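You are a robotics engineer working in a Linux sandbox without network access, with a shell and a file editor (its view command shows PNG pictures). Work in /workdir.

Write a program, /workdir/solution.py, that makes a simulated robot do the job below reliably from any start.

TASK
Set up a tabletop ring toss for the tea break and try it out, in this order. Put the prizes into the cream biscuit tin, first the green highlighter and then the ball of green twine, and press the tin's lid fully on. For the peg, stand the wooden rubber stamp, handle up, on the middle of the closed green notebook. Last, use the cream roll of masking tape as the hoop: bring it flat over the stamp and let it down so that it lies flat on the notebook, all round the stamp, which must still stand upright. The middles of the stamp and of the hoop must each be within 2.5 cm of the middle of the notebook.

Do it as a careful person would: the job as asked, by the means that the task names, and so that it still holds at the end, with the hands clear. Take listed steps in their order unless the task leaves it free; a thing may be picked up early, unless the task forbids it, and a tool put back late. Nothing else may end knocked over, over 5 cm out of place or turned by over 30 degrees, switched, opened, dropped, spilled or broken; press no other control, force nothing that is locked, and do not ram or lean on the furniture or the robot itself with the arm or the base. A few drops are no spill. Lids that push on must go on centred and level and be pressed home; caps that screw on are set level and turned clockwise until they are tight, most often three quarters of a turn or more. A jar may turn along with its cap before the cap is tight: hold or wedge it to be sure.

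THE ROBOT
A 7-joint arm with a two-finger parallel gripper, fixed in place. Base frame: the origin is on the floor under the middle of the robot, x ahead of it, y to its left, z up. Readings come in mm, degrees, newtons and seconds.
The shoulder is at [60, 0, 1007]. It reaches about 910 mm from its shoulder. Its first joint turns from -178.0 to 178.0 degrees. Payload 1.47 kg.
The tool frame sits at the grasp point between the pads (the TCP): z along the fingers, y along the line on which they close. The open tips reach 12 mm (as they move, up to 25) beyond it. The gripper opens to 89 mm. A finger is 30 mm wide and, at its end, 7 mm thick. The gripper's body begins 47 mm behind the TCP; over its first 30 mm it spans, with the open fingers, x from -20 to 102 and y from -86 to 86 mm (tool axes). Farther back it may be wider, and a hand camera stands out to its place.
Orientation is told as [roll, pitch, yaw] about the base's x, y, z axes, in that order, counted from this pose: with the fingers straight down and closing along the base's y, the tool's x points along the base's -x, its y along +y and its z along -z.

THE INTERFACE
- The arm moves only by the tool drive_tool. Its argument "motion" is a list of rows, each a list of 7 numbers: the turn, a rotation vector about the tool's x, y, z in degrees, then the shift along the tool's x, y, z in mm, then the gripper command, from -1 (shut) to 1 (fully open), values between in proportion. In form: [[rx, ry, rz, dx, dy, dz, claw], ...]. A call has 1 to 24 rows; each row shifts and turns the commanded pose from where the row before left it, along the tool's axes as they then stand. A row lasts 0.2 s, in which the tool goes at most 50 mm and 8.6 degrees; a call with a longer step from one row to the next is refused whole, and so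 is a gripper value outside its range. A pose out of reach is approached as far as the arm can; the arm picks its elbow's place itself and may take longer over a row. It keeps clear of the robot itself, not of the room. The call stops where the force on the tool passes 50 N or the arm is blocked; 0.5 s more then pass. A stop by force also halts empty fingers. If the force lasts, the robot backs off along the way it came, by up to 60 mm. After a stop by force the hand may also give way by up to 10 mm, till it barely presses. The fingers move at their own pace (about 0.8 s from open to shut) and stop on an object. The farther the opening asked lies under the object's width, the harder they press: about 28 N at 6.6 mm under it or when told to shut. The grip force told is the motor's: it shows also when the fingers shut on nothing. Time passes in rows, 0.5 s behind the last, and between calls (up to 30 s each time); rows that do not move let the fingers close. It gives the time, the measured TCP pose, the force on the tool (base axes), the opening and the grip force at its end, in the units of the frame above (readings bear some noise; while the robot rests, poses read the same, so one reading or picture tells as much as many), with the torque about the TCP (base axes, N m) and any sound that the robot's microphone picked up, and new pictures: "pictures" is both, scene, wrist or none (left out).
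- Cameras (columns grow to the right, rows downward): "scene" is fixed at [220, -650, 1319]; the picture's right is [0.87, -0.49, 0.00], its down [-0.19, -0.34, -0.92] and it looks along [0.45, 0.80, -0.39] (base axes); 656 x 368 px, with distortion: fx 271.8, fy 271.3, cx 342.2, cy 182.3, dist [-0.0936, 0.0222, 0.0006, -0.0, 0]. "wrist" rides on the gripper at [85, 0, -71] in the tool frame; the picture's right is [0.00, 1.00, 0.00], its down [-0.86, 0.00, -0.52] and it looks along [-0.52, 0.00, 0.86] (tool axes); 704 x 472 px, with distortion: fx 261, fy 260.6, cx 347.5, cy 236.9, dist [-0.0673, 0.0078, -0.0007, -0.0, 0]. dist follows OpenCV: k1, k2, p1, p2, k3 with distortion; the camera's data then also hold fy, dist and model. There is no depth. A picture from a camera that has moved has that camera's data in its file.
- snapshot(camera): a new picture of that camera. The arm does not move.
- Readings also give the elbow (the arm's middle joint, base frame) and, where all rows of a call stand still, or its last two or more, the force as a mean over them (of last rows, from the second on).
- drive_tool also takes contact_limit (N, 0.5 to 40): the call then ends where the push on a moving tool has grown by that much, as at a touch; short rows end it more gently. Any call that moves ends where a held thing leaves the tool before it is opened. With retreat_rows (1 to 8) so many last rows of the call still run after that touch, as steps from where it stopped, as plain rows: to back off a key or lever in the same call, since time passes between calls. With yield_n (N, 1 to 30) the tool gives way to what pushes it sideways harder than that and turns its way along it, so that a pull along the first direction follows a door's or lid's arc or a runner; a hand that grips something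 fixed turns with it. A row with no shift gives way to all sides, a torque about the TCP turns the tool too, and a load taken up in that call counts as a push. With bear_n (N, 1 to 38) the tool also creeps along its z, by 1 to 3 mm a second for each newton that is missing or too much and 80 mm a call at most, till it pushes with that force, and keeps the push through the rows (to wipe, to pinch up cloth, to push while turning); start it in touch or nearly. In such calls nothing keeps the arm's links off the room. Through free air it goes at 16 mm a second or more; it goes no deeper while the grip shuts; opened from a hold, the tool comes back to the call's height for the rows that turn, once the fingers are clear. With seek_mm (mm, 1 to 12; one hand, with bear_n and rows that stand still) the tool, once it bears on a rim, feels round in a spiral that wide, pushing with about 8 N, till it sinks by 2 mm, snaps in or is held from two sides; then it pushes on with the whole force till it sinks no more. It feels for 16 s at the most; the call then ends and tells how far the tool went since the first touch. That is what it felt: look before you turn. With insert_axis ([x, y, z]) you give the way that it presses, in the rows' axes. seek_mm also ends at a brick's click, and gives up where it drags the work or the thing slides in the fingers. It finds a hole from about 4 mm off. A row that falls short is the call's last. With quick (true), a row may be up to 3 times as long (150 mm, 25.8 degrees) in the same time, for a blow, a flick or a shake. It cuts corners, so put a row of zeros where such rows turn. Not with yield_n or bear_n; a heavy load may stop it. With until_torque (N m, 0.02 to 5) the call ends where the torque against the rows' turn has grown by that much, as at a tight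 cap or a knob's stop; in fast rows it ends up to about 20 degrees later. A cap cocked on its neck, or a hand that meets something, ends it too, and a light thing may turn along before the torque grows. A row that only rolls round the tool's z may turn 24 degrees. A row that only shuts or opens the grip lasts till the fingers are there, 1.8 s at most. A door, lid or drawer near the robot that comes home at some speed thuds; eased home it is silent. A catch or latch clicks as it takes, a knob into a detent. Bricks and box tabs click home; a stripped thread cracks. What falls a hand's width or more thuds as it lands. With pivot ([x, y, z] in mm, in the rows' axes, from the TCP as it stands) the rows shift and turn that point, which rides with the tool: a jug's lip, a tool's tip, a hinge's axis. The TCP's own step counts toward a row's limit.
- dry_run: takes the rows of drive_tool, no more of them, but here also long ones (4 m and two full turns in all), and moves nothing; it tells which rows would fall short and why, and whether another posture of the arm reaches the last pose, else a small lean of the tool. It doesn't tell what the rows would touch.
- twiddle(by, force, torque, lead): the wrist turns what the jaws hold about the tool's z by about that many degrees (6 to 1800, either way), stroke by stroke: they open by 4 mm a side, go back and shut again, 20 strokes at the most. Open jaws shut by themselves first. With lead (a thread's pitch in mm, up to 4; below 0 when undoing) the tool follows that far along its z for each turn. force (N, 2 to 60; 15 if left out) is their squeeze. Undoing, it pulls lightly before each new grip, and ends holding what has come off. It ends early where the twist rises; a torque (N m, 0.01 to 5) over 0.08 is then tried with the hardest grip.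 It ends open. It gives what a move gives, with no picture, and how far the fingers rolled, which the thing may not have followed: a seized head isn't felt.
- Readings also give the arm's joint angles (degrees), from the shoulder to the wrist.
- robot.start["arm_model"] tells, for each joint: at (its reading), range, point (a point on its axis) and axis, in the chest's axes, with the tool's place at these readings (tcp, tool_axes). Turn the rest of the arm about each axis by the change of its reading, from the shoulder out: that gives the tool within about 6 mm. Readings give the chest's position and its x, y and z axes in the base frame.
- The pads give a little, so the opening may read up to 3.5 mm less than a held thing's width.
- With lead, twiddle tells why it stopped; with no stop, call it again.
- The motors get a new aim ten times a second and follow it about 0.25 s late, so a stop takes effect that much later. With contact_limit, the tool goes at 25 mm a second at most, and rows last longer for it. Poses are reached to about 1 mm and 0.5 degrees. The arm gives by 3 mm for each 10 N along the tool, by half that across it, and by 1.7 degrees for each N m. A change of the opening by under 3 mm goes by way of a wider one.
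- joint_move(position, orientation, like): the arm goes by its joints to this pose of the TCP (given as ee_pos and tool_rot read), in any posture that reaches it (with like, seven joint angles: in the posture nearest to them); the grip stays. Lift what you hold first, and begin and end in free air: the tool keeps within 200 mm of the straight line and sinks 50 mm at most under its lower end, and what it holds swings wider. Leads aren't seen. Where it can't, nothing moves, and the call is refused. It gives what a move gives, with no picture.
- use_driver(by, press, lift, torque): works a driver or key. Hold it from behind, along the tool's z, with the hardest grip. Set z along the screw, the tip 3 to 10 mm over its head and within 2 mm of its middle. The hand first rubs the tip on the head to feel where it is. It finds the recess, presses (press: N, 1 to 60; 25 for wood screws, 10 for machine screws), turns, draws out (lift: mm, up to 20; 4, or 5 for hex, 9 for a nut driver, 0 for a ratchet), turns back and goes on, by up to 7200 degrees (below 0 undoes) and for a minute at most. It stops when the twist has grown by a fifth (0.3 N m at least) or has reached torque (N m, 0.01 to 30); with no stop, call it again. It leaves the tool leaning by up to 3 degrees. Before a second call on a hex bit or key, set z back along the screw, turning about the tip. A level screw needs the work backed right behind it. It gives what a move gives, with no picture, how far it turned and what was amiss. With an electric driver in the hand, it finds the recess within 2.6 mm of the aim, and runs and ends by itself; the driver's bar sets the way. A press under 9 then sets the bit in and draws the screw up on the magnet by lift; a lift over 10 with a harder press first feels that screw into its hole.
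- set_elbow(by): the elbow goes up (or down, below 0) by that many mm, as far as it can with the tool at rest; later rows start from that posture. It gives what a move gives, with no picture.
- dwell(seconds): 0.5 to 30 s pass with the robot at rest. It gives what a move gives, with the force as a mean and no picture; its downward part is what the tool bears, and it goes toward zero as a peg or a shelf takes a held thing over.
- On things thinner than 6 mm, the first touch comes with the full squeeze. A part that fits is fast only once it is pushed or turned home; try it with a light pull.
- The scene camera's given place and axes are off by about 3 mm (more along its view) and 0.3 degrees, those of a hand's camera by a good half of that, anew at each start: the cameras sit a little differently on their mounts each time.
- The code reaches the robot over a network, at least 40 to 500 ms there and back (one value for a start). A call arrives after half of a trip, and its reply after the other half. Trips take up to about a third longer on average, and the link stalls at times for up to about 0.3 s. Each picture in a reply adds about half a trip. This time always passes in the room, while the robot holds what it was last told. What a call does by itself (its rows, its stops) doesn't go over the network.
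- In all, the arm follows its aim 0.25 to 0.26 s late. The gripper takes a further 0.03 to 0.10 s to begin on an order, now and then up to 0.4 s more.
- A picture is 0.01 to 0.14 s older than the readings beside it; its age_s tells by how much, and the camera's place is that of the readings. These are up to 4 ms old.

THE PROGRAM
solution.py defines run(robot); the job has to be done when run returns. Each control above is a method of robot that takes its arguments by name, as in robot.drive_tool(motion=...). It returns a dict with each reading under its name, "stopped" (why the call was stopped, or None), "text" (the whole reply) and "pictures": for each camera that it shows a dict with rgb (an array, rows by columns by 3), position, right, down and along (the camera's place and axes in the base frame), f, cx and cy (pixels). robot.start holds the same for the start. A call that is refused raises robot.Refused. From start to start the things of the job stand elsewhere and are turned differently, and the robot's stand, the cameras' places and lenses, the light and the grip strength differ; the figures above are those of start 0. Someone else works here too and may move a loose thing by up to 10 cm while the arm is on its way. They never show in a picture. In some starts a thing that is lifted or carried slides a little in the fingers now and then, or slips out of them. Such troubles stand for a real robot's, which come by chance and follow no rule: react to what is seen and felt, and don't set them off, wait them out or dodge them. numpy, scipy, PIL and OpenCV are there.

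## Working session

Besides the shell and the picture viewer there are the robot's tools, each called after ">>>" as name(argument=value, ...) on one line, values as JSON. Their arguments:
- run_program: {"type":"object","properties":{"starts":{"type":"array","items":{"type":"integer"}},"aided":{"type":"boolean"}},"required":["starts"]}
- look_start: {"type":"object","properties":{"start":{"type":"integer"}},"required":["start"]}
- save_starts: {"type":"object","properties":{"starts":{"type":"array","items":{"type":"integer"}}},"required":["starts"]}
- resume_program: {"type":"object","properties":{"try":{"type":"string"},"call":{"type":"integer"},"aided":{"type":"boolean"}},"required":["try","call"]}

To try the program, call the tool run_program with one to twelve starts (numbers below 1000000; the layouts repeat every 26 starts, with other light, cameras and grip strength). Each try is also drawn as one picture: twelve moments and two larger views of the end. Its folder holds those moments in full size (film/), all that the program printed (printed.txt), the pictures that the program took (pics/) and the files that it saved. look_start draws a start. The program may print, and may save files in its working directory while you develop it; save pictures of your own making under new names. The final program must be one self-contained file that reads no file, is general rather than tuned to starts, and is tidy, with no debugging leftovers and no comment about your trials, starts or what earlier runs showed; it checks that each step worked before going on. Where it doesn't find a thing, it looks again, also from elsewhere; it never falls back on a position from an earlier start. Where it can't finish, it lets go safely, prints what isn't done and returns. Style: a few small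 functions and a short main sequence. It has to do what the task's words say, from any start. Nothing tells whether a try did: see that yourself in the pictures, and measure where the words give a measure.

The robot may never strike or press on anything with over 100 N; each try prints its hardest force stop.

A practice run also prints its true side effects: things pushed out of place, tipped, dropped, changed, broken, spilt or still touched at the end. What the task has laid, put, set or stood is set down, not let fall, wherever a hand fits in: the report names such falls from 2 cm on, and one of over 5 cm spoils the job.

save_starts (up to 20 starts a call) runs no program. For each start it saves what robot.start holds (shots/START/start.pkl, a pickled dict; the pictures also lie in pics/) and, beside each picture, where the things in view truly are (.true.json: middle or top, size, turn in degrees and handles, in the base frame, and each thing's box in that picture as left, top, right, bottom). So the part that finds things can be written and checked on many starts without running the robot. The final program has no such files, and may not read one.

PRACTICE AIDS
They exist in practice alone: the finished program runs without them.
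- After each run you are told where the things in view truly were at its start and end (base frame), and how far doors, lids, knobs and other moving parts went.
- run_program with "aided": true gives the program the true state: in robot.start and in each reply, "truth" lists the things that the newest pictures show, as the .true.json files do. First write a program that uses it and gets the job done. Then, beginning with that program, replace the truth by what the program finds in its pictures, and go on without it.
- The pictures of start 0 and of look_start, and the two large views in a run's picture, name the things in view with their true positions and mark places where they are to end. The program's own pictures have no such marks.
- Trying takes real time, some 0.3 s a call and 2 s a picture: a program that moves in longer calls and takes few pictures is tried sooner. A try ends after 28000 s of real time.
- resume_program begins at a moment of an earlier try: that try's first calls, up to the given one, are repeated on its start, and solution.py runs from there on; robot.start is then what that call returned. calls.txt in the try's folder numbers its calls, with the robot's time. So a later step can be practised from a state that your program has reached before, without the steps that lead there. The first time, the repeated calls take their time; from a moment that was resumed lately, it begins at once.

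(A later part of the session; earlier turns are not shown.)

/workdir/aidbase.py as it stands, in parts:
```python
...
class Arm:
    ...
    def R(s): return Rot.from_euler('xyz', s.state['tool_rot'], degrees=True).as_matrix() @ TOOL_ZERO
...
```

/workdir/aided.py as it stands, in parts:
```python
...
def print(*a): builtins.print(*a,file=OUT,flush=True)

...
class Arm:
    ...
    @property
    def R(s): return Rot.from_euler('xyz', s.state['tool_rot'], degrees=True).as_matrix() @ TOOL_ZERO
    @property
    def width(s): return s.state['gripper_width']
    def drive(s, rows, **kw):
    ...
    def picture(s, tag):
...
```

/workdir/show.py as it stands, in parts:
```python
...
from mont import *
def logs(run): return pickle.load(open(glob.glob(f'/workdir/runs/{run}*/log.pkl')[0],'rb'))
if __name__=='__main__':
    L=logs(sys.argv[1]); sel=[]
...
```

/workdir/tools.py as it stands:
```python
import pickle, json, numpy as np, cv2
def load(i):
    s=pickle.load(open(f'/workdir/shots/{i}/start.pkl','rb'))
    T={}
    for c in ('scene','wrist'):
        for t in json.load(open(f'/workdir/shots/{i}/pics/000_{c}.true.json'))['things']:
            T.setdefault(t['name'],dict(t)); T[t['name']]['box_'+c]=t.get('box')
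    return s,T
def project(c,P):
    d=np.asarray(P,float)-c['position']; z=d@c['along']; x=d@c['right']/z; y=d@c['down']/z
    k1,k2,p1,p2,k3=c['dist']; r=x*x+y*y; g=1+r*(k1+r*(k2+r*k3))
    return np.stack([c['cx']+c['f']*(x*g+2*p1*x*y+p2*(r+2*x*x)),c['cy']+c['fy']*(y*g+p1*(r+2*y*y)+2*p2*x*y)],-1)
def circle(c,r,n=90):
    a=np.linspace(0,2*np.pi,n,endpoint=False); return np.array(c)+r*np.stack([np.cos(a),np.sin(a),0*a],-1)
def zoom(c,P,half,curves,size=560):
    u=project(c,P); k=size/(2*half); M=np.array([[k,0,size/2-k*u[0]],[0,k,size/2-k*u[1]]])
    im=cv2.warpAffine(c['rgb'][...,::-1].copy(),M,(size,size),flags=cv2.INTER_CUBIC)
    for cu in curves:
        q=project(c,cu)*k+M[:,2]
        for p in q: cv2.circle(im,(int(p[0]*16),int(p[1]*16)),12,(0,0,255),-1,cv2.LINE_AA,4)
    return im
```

>>> run_program(starts=[1], aided=true)

```text
start 1: the program ran to its end; ended at 28 s after 22 calls; force stops 0; side effects: none; picture: runs/010_start1/film.png
truly, at the start (base frame, mm): highlighter middle [198.0, 430.0, 758.0], turned -134.0 degrees; biscuit tin middle [464.0, 544.0, 792.0], turned -131.0 degrees; ball of twine middle [293.0, 309.0, 785.0], turned 154.0 degrees; rubber stamp middle [624.0, 449.0, 789.0], turned -45.0 degrees; notebook middle [477.0, 214.0, 756.0], turned -77.0 degrees; masking tape middle [730.0, 31.0, 762.0], turned 1.0 degrees; lid middle [169.0, 608.0, 767.0], turned -45.0 degrees
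truly, at the end (base frame, mm): highlighter middle [198.0, 430.0, 758.0], turned -134.0 degrees; biscuit tin middle [464.0, 544.0, 792.0], turned -131.0 degrees; ball of twine middle [293.0, 309.0, 785.0], turned 154.0 degrees; rubber stamp middle [624.0, 449.0, 789.0], turned -45.0 degrees; notebook middle [477.0, 214.0, 756.0], turned -77.0 degrees; masking tape middle [730.0, 31.0, 762.0], turned 1.0 degrees; order card middle [742.0, 248.0, 750.0], turned -43.0 degrees; desk fan vanes middle [730.0, 604.0, 1015.0], turned to -0.0 degrees (shut 0.0, open 180.0); desk fan speed dial middle [710.0, 583.0, 797.0], turned to 0.0 degrees (shut 0.0, open 120.0); ink pad middle [851.0, 138.0, 757.0], turned -45.0 degrees
truly, parts that move: desk fan vanes turns from 0 (shut) to 180 (open) degrees: -0 at the start, -0 to -0 on the way, -0 at the end; desk fan speed dial turns from 0 (shut) to 120 (open) degrees: 0 at the start, 0 to 0 on the way, 0 at the end; ink pad lid turns from 0 (shut) to 180 (open) degrees: 180 at the start, 180 to 180 on the way, 180 at the end
['stopped', 'text', 'taken', 'truth', 'pictures'] taken
jm [ 0.2 -0.3  0. ] [-0.   0.2  0.1]
move [-0.9 -0.1  1.9] [-0.1 -0.1 -0. ]
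   dwell [-1.  -0.1  1.4] [-0.1 -0.   0. ]
move [ 0.4 -0.7  0.4] [-0.1 -0.   0. ]
   dwell [ 0.3 -0.7  0.3] [-0.1 -0.   0. ]
   zero [ 0.7  0.  -0.9] [-0.1 -0.   0. ]
move [ 0.4 -0.2  0.8] [-0.1 -0.  -0.1]
   dwell [-0.  -0.3  0.7] [-0.1 -0.   0. ]
move [ 1.7 -0.6  0. ] [-0.  -0.1 -0.1]
   dwell [ 1.5 -0.2  0.1] [-0.1 -0.   0. ]
   zero [ 1.5 -0.2  0.1] [-0.1 -0.   0. ]
move [ 0.6 -1.2  1.2] [-0.1 -0.1 -0. ]
   dwell [ 1.1 -0.8  1.3] [-0.1 -0.   0. ]
move [ 0.7 -0.9 -0.6] [ 0.  -0.   0.1]
   dwell [ 0.6 -0.3 -0.2] [-0.1 -0.   0. ]
   zero [ 0.6 -0.3 -0.2] [-0.1 -0.   0. ]
move [-1.8 -0.5 -1. ] [-0.1 -0.1 -0.1]
   dwell [-1.7  0.  -1.1] [-0.1 -0.   0. ]
move [-1.   1.2 -0.7] [-0.2  0.1 -0. ]
   dwell [-1.4  0.5 -0.7] [-0.1 -0.   0. ]
   zero [-1.4  0.5 -0.7] [-0.1 -0.   0. ]
```

```bash
cd /workdir; cat > col.py <<'E'
from tools import *
np.set_printoptions(precision=2,suppress=True,linewidth=220)
def samp(c,P):
    d=(np.array(P)-c['position'])@c['along']; u=project(c,P); ok=(d>0)&(u[:,0]>2)&(u[:,0]<700)&(u[:,1]>2)&(u[:,1]<275)
    if ok.mean()<0.7: return None
    u=u[ok].round().astype(int); return np.median(c['rgb'][u[:,1],u[:,0]].astype(float),0)
res={}
for i in range(40):
    s,T=load(i); c=s['pictures']['wrist']; w=np.median(c['rgb'][445:470,280:420].reshape(-1,3),0); g=w.mean()/w
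    S={'white':w}
    def add(n,P):
        v=samp(c,P)
        if v is not None: S[n]=v
    ce=lambda n,z:[*T[n]['centre'][:2],z]
    add('book',circle(ce('notebook',763),50)); add('twine',circle(ce('ball of twine',815),20)); add('tape',circle(ce('masking tape',775),48)); add('knob',circle(ce('rubber stamp',815),8))
    y=np.radians(T['highlighter']['yaw']); add('pen',np.array(ce('highlighter',760))+np.outer(np.linspace(-45,45,20),[np.cos(y),np.sin(y),0]))
    if 'lid' in T: add('lid',circle(ce('lid',765),60))
    for n,v in S.items():
        hs=lambda v:cv2.cvtColor(np.float32(v/255)[None,None],cv2.COLOR_RGB2HSV)[0,0]
        res.setdefault(n,[]).append([*hs(v),*hs(v*g)[:2],*np.log(v/v[1])[[0,2]],*np.log(v*g/(v*g)[1])[[0,2]]])
for n,r in res.items():
    r=np.array(r); print(n,len(r)); print('   min',r.min(0)); print('   med',np.median(r,0)); print('   max',r.max(0))
E
python3 col.py
```

```text
white 40
   min [ 0.    0.    0.4   0.    0.   -0.07 -0.11 -0.   -0.  ]
   med [75.    0.04  0.56  0.    0.   -0.01 -0.02  0.    0.  ]
   max [228.     0.18   0.73   0.     0.     0.08   0.06   0.     0.  ]
book 25
   min [104.68   0.3    0.36 119.89   0.28  -0.54  -0.49  -0.48  -0.44]
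   med [122.5    0.35   0.51 123.29   0.33  -0.41  -0.41  -0.4   -0.36]
   max [127.91   0.42   0.58 126.36   0.38  -0.31  -0.33  -0.33  -0.32]
twine 29
   min [110.4    0.37   0.24 122.92   0.38  -0.6   -0.59  -0.58  -0.49]
   med [124.52   0.41   0.42 125.62   0.4   -0.52  -0.47  -0.51  -0.45]
   max [133.33   0.45   0.59 128.12   0.44  -0.43  -0.39  -0.48  -0.42]
tape 8
   min [43.2   0.11  0.6  46.17  0.12  0.   -0.18  0.02 -0.12]
   med [52.65  0.14  0.8  48.66  0.13  0.02 -0.14  0.03 -0.12]
   max [60.    0.21  0.93 51.01  0.14  0.06 -0.11  0.03 -0.1 ]
pen 28
   min [102.55   0.19   0.32 120.85   0.17  -0.52  -0.54  -0.51  -0.47]
   med [122.6    0.36   0.49 124.99   0.35  -0.4   -0.36  -0.43  -0.39]
   max [133.27   0.42   0.66 129.4    0.4   -0.21  -0.18  -0.18  -0.15]
lid 13
   min [37.78  0.06  0.63 44.29  0.05 -0.01 -0.21 -0.06 -0.13]
   med [46.23  0.14  0.85 45.87  0.12  0.03 -0.11  0.03 -0.1 ]
   max [ 71.54   0.27   1.   179.91   0.14   0.11  -0.06   0.03  -0.  ]
knob 7
   min [30.18  0.48  0.55 29.57  0.48  0.26 -0.53  0.26 -0.43]
   med [31.3   0.5   0.63 31.06  0.49  0.28 -0.42  0.27 -0.41]
   max [32.89  0.57  0.7  31.79  0.5   0.32 -0.4   0.29 -0.38]
```

```bash
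cd /workdir; mkdir -p src; cat > src/a_geometry.py <<'E'
"""Tabletop ring toss: prizes into the tin, lid on, stamp on the notebook, tape round the stamp.

Things are found by fitting their known outlines to pictures of the wrist camera.
Lengths are in mm and angles in degrees, in the base frame unless said otherwise.
"""
from collections import namedtuple
from itertools import product

import cv2
import numpy as np
from scipy.spatial.transform import Rotation

TABLE = 750.0
SHOULDER = np.array([60.0, 0.0, 1007.0])
UP = np.array([0.0, 0.0, 1.0])
TOOL_ZERO = np.diag([-1.0, 1.0, -1.0])
FULL_OPENING = 89.0
TIN_RIM, TIN_FLOOR, LID_SKIRT, NOTEBOOK_TOP = 85.0, 4.0, 14.0, 13.0


# ---------------------------------------------------------------- geometry

class Pose(namedtuple("Pose", "p R")):
    """A place and three axes; a @ b is the pose b, given in the frame a."""

    def __matmul__(self, other):
        return Pose(self.p + self.R @ other.p, self.R @ other.R)

    def inverse(self):
        return Pose(-self.R.T @ self.p, self.R.T)

    def apply(self, points):
        return np.asarray(points, float) @ self.R.T + self.p

    def shifted(self, by):
        return Pose(self.p + by, self.R)


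def turn(vector):
    return Rotation.from_rotvec(np.asarray(vector, float), degrees=True).as_matrix()


def turn_between(a, b):
    """The rotation vector, in the axes a, that takes them to the axes b."""
    return Rotation.from_matrix(a.T @ b).as_rotvec(degrees=True)


def level(heading):
    return turn(UP * heading)[:, 0]


def heading_of(vector):
    return np.degrees(np.arctan2(vector[1], vector[0]))


def bearing(point):
    return heading_of(point - SHOULDER)


def apart(a, b):
    """Distance seen from above."""
    return np.hypot(a[0] - b[0], a[1] - b[1])


def at_height(point, z):
    return np.array([point[0], point[1], z])


def tilt(pose):
    return np.degrees(np.arccos(np.clip(pose.R[2, 2], -1, 1)))


def attitude(heading, lean):
    """Tool axes with the camera toward the heading and the fingers leaning that way."""
    return turn(UP * heading) @ turn([0, -lean, 0]) @ np.diag([1.0, -1.0, -1.0])


def lathe(*profile):
    """Points on the circles (height, radius) about the z axis."""
    a = np.linspace(0, 2 * np.pi, 60, endpoint=False)
    return np.vstack([np.column_stack([r * np.cos(a), r * np.sin(a), 0 * a + z]) for z, r in profile])


def block(x, y, z, gap=1000.0):
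    """A grid of points that fills the box with these three ranges."""
    return np.array(list(product(*(np.linspace(a, b, int((b - a) / gap) + 2) for a, b in (x, y, z)))))


def tip_reach(opening):
    """How far the fingertips stand beyond the TCP."""
    return np.sqrt(55.0**2 - (opening / 2 - 9) ** 2) - 30.0


def finger_boxes(opening):
    """Boxes round the two fingers and their links, in the tool frame."""
    y, z = opening / 2, tip_reach(opening)
    boxes = [((-15, 15), (y, y + 8), (z - 20, z)), ((-15, 15), (y, y + 14), (z - 38, z - 20)),
             ((-13, 13), (y + 4, y + 24), (z - 50, z - 38)), ((-13, 13), (y + 8, y + 36), (z - 70, z - 50)),
             ((-8, 8), (35, 53 + 0.75 * y), (-70, -43))]
    return boxes + [(bx, (-by[1], -by[0]), bz) for bx, by, bz in boxes]


# Palm, wrist, connector and camera, in the tool frame.
HAND_BOXES = [((-20, 20), (-52, 52), (-80, -47)), ((-40, 40), (-52, 52), (-280, -80)),
              ((-65, -30), (-25, 25), (-135, -85)), ((70, 104), (-17, 17), (-95, -58))]


# ---------------------------------------------------------------- the things

# Each thing's origin is the middle of its foot when it stands as it should.
# parts: convex point sets whose outline is fitted; colour: the map that shows it (None: plain edges);
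# skin: points that must look cream; yaws: turns to be tried; rests: the ways it can lie on the table.
Kind = namedtuple("Kind", "parts colour skin yaws rests")
UPRIGHT = (np.eye(3),)
KINDS = {
    "highlighter": Kind([lathe((-57, 8.5), (57, 8.5))[:, ::-1] + [0, 0, 8.5]], "green", None, range(0, 180, 12), UPRIGHT),
    "twine": Kind([lathe((0, 20), (6, 29), (18, 35), (35, 36.5), (52, 35), (64, 29), (70, 20))], "green", None,
                  range(0, 180, 45), UPRIGHT + (turn([90, 0, 0]),)),
    "notebook": Kind([block((-76, 76), (-105, 105), (13, 13))], "green", None, range(0, 180, 10), UPRIGHT),
    "stamp": Kind([lathe((36, 7), (52, 13.5), (58, 15.3), (63, 15.7), (68, 14.6), (73, 11.2), (77, 5), (78, 0)),
                   lathe((20, 7), (36, 7)), block((-30, 30), (-13, 13), (10, 20))], "wood", None,
                  range(0, 360, 30), UPRIGHT + (turn([87, 0, 0]), turn([0, 109, 0]))),
    "tin": Kind([lathe((TIN_RIM, 97.5))], None, None, [0], UPRIGHT),
    "lid": Kind([lathe((LID_SKIRT, 101))], None, lathe((15, 45), (15, 85)), [0], UPRIGHT),
    "tape": Kind([lathe((25, 56)), lathe((25, 39.5))], None, lathe((25, 45), (25, 52)), [0], UPRIGHT),
}
E
cat > src/b_vision.py <<'E'


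# ---------------------------------------------------------------- vision

def ramp(value, low, high):
    return np.clip((value - low) / (high - low), 0, 1)


def white_balance(picture):
    """Channel gains that make the gripper's white body, at the foot of the wrist picture, grey."""
    rows, columns = picture["rgb"].shape[:2]
    white = np.median(picture["rgb"][-rows // 20:, columns * 2 // 5:columns * 3 // 5].reshape(-1, 3), axis=0)
    return white.mean() / white


class View:
    """A wrist picture with its colour maps. Pixel positions are those of a lens without distortion."""

    def __init__(self, picture, gains, tool, opening):
        self.eye = Pose(np.array(picture["position"]), np.column_stack([picture[k] for k in ("right", "down", "along")]))
        self.lens = picture
        self.rgb = cv2.GaussianBlur(np.float32(picture["rgb"] * gains / 255), (0, 0), 0.6)
        hue, saturation, value = cv2.split(cv2.cvtColor(self.rgb, cv2.COLOR_RGB2HSV))
        lit = ramp(value * saturation, 0.015, 0.04)
        self.maps = {
            "green": ramp(abs(hue - 122), 26, 18) * ramp(saturation, 0.08, 0.3) * lit,
            "wood": ramp(abs(hue - 29.5), 9, 6) * ramp(saturation, 0.2, 0.45) * ramp(saturation, 0.8, 0.7) * lit,
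            "cream": np.maximum(ramp(abs(hue - 50), 28, 18) * ramp(abs(saturation - 0.16), 0.13, 0.09) * ramp(value, 0.2, 0.3),
                                picture["rgb"].max(axis=2) > 245).astype(np.float32),
        }
        self.free = np.ones(hue.shape, np.float32)
        for box in finger_boxes(opening) + HAND_BOXES[:1]:
            self.hide(tool.apply(block(*box, gap=15)))

    def project(self, points):
        q = (points - self.eye.p) @ self.eye.R
        return self.lens["f"] * q[..., :2] / np.maximum(q[..., 2:], 1.0)

    def pixels(self, uv):
        x, y = np.moveaxis(np.clip(uv / self.lens["f"], -2, 2), -1, 0)
        k1, k2, p1, p2, k3 = self.lens["dist"]
        r = x * x + y * y
        g = 1 + r * (k1 + r * (k2 + r * k3))
        return np.stack([self.lens["cx"] + self.lens["f"] * (x * g + 2 * p1 * x * y + p2 * (r + 2 * x * x)),
                         self.lens["cy"] + self.lens["fy"] * (y * g + 2 * p2 * x * y + p1 * (r + 2 * y * y))], -1)

    def sample(self, image, uv):
        at = np.float32(self.pixels(uv))
        return cv2.remap(image, at if at.ndim == 3 else at[None], None, cv2.INTER_LINEAR)

    def hide(self, points):
        """Leave out the part of the picture that this convex body covers."""
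        hull = cv2.convexHull(np.int32(self.pixels(self.project(points)).round()))
        cv2.fillConvexPoly(self.free, hull, 0)
        cv2.polylines(self.free, [hull], True, 0, 3)

    def from_above(self, image, grid):
        """The image laid out on a grid of points, and where that is in sight."""
        uv = self.project(grid)
        return self.sample(image, uv), np.float32(self.sample(self.free, uv) > 0.99)


def outline(view, kind, pose):
    """Points of the thing's outline in its own frame, with their outward normals in the picture."""
    rims, sides = [], []
    for part in kind.parts:
        uv = view.project(pose.apply(part))
        order = cv2.convexHull(np.float32(uv), returnPoints=False)[:, 0]
        order = np.append(order, order[0])
        steps = np.diff(uv[order], axis=0)
        lengths = np.linalg.norm(steps, axis=1) + 1e-9
        normals = steps[:, ::-1] * [1, -1] / lengths[:, None]
        run = np.append(0, np.cumsum(lengths))
        at = np.arange(0.5, run[-1], max(2.0, run[-1] / 120))
        points = np.column_stack([np.interp(at, run, column) for column in part[order].T])
        rims.append((points, normals[np.searchsorted(run, at) - 1]))
        sides.append((normals, np.sum(normals * uv[order[:-1]], axis=1)))
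    shown = []
    for i, (points, normals) in enumerate(rims):
        uv, keep = view.project(pose.apply(points)), np.ones(len(points), bool)
        for j, (faces, offsets) in enumerate(sides):
            if kind.colour and j != i:
                keep &= (uv @ faces.T - offsets).max(axis=1) > 1.0
        shown.append(np.hstack([points, normals])[keep])
    return np.hsplit(np.vstack(shown), [3])


def edges(view, kind, uv, normals, reach):
    """For each outline point: the offset of the likeliest edge along its normal, its strength, and if it is in sight."""
    offsets = np.linspace(-reach, reach, 2 * int(2 * reach) + 1)
    line = uv[:, None] + offsets[:, None] * normals[:, None]
    inner, outer = line - normals[:, None], line + normals[:, None]
    if kind.colour:
        image = view.maps[kind.colour]
        step = np.maximum(view.sample(image, inner) - view.sample(image, outer), 0)
        strength = step / (step + 0.25)
    else:
        step = np.linalg.norm(view.sample(view.rgb, inner) - view.sample(view.rgb, outer), axis=2)
        strength = step / (step + 0.04)
    clear = np.minimum(view.sample(view.free, inner), view.sample(view.free, outer)) > 0.99
    peak = (step >= np.roll(step, 1, 1)) & (step >= np.roll(step, -1, 1)) & clear
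    peak[:, [0, -1]] = False
    strength = strength * peak
    best = np.argmax(strength * np.exp(-0.5 * (offsets / reach) ** 2), axis=1)
    return offsets[best], strength[np.arange(len(uv)), best], clear[:, len(offsets) // 2]


# score: how well the picture bears the pose out, from 0 to 1; share: how much of the outline is in sight.
Sighting = namedtuple("Sighting", "pose score share")
ON_TABLE = (30, 30, 0.5, 0.01, 0.01, 30)


def judge(view, kind, pose):
    points, normals = outline(view, kind, pose)
    if len(points) < 8:
        return Sighting(pose, 0.0, 0.0)
    scale = view.lens["f"] / np.linalg.norm(pose.p - view.eye.p)
    uv, slack = view.project(pose.apply(points)), 1.0 + (1.2 if kind.colour else 0.5) * scale
    offset, strength, clear = edges(view, kind, uv, normals, slack + 2)
    if clear.sum() < 8:
        return Sighting(pose, 0.0, 0.0)
    score = np.mean(((abs(offset) <= slack) * ramp(strength, 0.2, 0.45))[clear])
    if kind.colour:
        body = [view.project(pose.apply(part.mean(axis=0) + (part - part.mean(axis=0)) * k))
                for part in kind.parts for k in (0.2, 0.4, 0.6, 0.8)]
        score *= ramp(covered(view, kind.colour, np.vstack(body)), 0.2, 0.7)
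    elif kind.skin is not None:
        score *= ramp(covered(view, "cream", view.project(pose.apply(kind.skin))), 0.2, 0.6)
    return Sighting(pose, float(score), float(clear.mean()))


def covered(view, colour, uv):
    """The share of these pixel positions, as far as they are in sight, that has the colour."""
    free = view.sample(view.free, uv)
    return np.sum(view.sample(view.maps[colour], uv) * free) / max(free.sum(), 1.0)


def fit(view, kind, start, leeway=ON_TABLE, frame=None, reach=10.0):
    """Draw the outline onto the picture's edges. Leeway: the likely shifts along and turns about the frame's axes."""
    frame = frame or Pose(start.p, np.eye(3))
    scale = view.lens["f"] / np.linalg.norm(start.p - view.eye.p)

    def varied(x):
        return frame @ Pose((x * leeway)[:3], turn((x * leeway)[3:])) @ frame.inverse() @ start

    x = np.zeros(6)
    for share in (1, 1, 0.7, 0.5, 0.3, 0.2, 0.1):
        width = max(2.5, reach * scale * share)
        points, normals = outline(view, kind, varied(x))
        if len(points) < 8:
            break
        uv = view.project(varied(x).apply(points))
        offset, strength, _ = edges(view, kind, uv, normals, width)
        slopes = np.column_stack([np.sum((view.project(varied(x + d).apply(points)) - uv) * normals, axis=1) / 1e-3
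                                  for d in np.eye(6) * 1e-3])
        change = np.zeros(6)
        for spread in (1.0, 0.4, 0.2, 0.2):
            weight = 0.3 * strength**2 / (1 + ((offset - slopes @ change) / (spread * width)) ** 2) ** 2
            change = np.linalg.solve(slopes.T * weight @ slopes + np.eye(6), slopes.T * weight @ offset - x)
        x += change
    return judge(view, kind, varied(x))


def ring_scores(view, kind, grid, cell):
    """How well the kind's circles, centred on each grid point, follow edges."""
    image, free = view.from_above(view.rgb, grid)
    dx, dy = (cv2.Sobel(image, cv2.CV_32F, *order) / 4 for order in ((1, 0), (0, 1)))
    a, b, size = np.sum(dx * dx - dy * dy, 2), np.sum(2 * dx * dy, 2), np.sum(dx * dx + dy * dy, 2)
    weight = cv2.erode(free, None) / (size + 0.04**2)
    radii = [part[0, 0] / cell for part in kind.parts]
    y, x = np.mgrid[-1:1:81j, -1:1:81j] * 40
    ring = sum(ramp(abs(np.hypot(x, y) - r), 1.2, 0.3) for r in radii)
    ring, angle = ring / ring.sum(), 2 * np.arctan2(y, x)
    return cv2.filter2D(a * weight, -1, ring * np.cos(angle)) + cv2.filter2D(b * weight, -1, ring * np.sin(angle))


def patch_scores(view, kind, grid, cell, footprint):
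    """How much more the kind's colour fills the footprint than its margin, centred on each grid point."""
    image, free = view.from_above(view.maps[kind.colour], grid)
    half = int(max(abs(part).max() for part in footprint) / cell) + 7
    inside = np.zeros((2 * half + 1,) * 2, np.float32)
    for part in footprint:
        cv2.fillConvexPoly(inside, cv2.convexHull(np.int32(part / cell + half + 0.5)), 1)
    margin = cv2.dilate(inside, cv2.getStructuringElement(cv2.MORPH_ELLIPSE, (11, 11))) - cv2.dilate(inside, None)
    means = [cv2.filter2D(image * free, -1, k) / np.maximum(cv2.filter2D(free, -1, k), 0.6 * k.sum()) for k in (inside, margin)]
    return means[0] - means[1]


def guesses(view, kind, rest, floor, middle, radius, count=4, cell=3.0):
    """Rough poses, within the radius of the middle, of a thing that lies on the floor in the way rest."""
    corners = np.vstack(kind.parts) @ rest.T
    upright = rest[2, 2] > 0.9
    foot = floor - (0 if upright else corners[:, 2].min())
    key = (kind.parts[0] @ rest.T).mean(axis=0)
    y, x = np.mgrid[-radius - 120:radius + 120:cell, -radius - 120:radius + 120:cell]
    grid = np.dstack([x + middle[0], y + middle[1], 0 * x + foot + key[2]])
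    yaws = list(kind.yaws)
    round_top = upright and np.ptp(kind.parts[0][:, 0]) - np.ptp(kind.parts[0][:, 1]) == 0
    if kind.colour is None:
        scores = np.array([ring_scores(view, kind, grid, cell)])
    elif round_top:
        scores = np.array([patch_scores(view, kind, grid, cell, [kind.parts[0][:, :2]])])
    else:
        scores = np.array([patch_scores(view, kind, grid, cell, [((part @ rest.T - key) @ turn(UP * yaw).T)[:, :2]
                                                                 for part in kind.parts]) for yaw in yaws])
    best = scores.max(axis=0) * (np.hypot(x, y) <= radius)
    for _ in range(count):
        at = np.unravel_index(np.argmax(best), best.shape)
        if best[at] < 0.2:
            return
        best[np.hypot(x - x[at], y - y[at]) < 25] = 0
        tried = [yaws[np.argmax(scores[:, at[0], at[1]])]]
        if round_top and len(kind.parts) > 1:
            tried = [yaw for yaw in yaws if yaw < 180]
        for yaw in tried:
            yield Pose(grid[at] - turn(UP * yaw) @ key, turn(UP * yaw) @ rest)
E
cat > vtest.py <<'E'
import sys,glob,pickle,time,numpy as np
exec(open('src/a_geometry.py').read()+open('src/b_vision.py').read())
N={'highlighter':'highlighter','ball of twine':'twine','biscuit tin':'tin','lid':'lid','rubber stamp':'stamp','notebook':'notebook','masking tape':'tape'}
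HALF={'highlighter':8.5,'twine':35,'tin':42.5,'lid':17,'stamp':39,'notebook':6.5,'tape':12.5}
def toolpose(s): return Pose(np.array(s['ee_pos']),Rotation.from_euler('xyz',s['tool_rot'],degrees=True).as_matrix()@TOOL_ZERO)
def gains_for(run):
    import cv2; return white_balance({'rgb':cv2.imread(run+'/pics/000_wrist.png')[...,::-1]})
def mkview(s,g): return View(s['pictures']['wrist'],g,toolpose(s),s['gripper_width'])
def truths(s): return {N[t['name']]:t for t in s['truth'] if t['name'] in N}
def draw(v,items,scale=1):
    im=np.uint8(np.clip(v.rgb[...,::-1]*255,0,255)); im[v.free<0.5]=im[v.free<0.5]//2+np.uint8([60,0,0])
    im=cv2.resize(im,None,fx=scale,fy=scale,interpolation=cv2.INTER_CUBIC)
    for n,si in items:
        pts,_=outline(v,KINDS[n],si.pose); u=(v.pixels(v.project(si.pose.apply(pts)))+0.5)*scale-0.5
        for p in u: cv2.circle(im,(int(p[0]*16),int(p[1]*16)),10,(0,0,255),-1,cv2.LINE_AA,4)
        if len(u): cv2.putText(im,f'{n} {si.score:.2f}',tuple(int(a) for a in u.max(0)-[40,0]),0,0.45,(0,255,255),1)
    return im
if __name__=='__main__':
    from collections import defaultdict
    st=defaultdict(list); t0=time.time(); nv=0
    for run in sorted(glob.glob('runs/009*'))+['runs/006_start0']:
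        L=pickle.load(open(run+'/log.pkl','rb')); g=gains_for(run)
        for k,(tag,s) in enumerate(L[:3]):
            v=mkview(s,g); T=truths(s); nv+=1
            for n,kind in KINDS.items():
                S=[fit(v,kind,p) for p in guesses(v,kind,kind.rests[0],TABLE,v.eye.p,600)]
                S=[x for x in S if x.share>0.5]
                c=np.array(T[n]['centre']) if n in T else None
                tr=[x for x in S if c is not None and apart(x.pose.p,c)<15]; fa=[x for x in S if not any(x is y for y in tr)]
                b=max(tr,key=lambda x:x.score) if tr else None; f=max(fa,key=lambda x:x.score) if fa else None
                vis=judge(v,kind,Pose(at_height(c,TABLE),turn(UP*T[n]['yaw']))).share if c is not None else 0
                st[n].append((run[9:],k,vis,b.score if b else 0,apart(b.pose.p,c) if b else np.nan,f.score if f else 0,f.pose.p.round()[:2].tolist() if f else None))
    print((time.time()-t0)/nv)
    for n,r in st.items():
        vis=[x for x in r if x[2]>0.8]
        print(n,'n',len(vis),'true scores',np.round(sorted(x[3] for x in vis),2)[:8],'err max',np.nanmax([x[4] for x in vis]).round(1),'med',np.nanmedian([x[4] for x in vis]).round(1))
        print('    low',[(x[0],x[1]) for x in vis if x[3]<0.6],' false',[(x[0],x[1],round(x[5],2),x[6]) for x in sorted(r,key=lambda x:-x[5])[:4]])
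E
python3 vtest.py
```

```text
13.431385375835278
highlighter n 12 true scores [0.57 0.67 0.71 0.78 0.78 0.9  0.95 0.96] err max 8.7 med 6.0
    low [('start2', 2)]  false [('start7', 0, 0.76, [251.0, 408.0]), ('start9', 0, 0.71, [211.0, 520.0]), ('start14', 0, 0.69, [262.0, 346.0]), ('start20', 1, 0.68, [307.0, 376.0])]
twine n 13 true scores [0.52 0.52 0.54 0.54 0.55 0.6  0.63 0.63] err max 8.0 med 3.7
    low [('start11', 0), ('start11', 2), ('start2', 2), ('start20', 1), ('start4', 1)]  false [('start2', 0, 0.48, [480.0, 99.0]), ('start20', 1, 0.39, [492.0, 4.0]), ('start15', 0, 0.38, [373.0, 198.0]), ('start7', 0, 0.38, [391.0, 208.0])]
notebook n 19 true scores [0.63 0.67 0.68 0.72 0.77 0.89 0.95 0.97] err max 9.5 med 4.4
    low []  false [('start15', 2, 0.67, [450.0, 255.0]), ('start14', 2, 0.65, [488.0, 225.0]), ('start20', 0, 0.64, [395.0, 55.0]), ('start4', 2, 0.64, [454.0, 50.0])]
stamp n 26 true scores [0.   0.   0.   0.73 0.73 0.75 0.76 0.81] err max 14.4 med 3.2
    low [('start15', 2), ('start4', 0), ('start7', 2)]  false [('start14', 2, 0.6, [775.0, -453.0]), ('start0', 0, 0.58, [751.0, -433.0]), ('start9', 2, 0.57, [736.0, -417.0]), ('start0', 1, 0.54, [748.0, -303.0])]
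tin n 23 true scores [0.59 0.66 0.68 0.86 0.87 0.9  0.92 0.93] err max 7.6 med 3.0
    low [('start20', 2)]  false [('start0', 2, 0.89, [690.0, 586.0]), ('start15', 0, 0.81, [694.0, 593.0]), ('start7', 0, 0.81, [690.0, 532.0]), ('start14', 1, 0.79, [750.0, 530.0])]Traceback (most recent call last):
  File "/workdir/vtest.py", line 36, in <module>
    print(n,'n',len(vis),'true scores',np.round(sorted(x[3] for x in vis),2)[:8],'err max',np.nanmax([x[4] for x in vis]).round(1),'med',np.nanmedian([x[4] for x in vis]).round(1))
                                                                                           ~~~~~~~~~^^^^^^^^^^^^^^^^^^^^^
    res = np.amax(a, axis=axis, out=out, **kwargs)
    return _wrapreduction(a, np.maximum, 'max', axis, None, out,
                          keepdims=keepdims, initial=initial, where=where)
    return ufunc.reduce(obj, axis, dtype, out, **passkwargs)
           ~~~~~~~~~~~~^^^^^^^^^^^^^^^^^^^^^^^^^^^^^^^^^^^^^
ValueError: zero-size array to reduction operation maximum which has no identity
```

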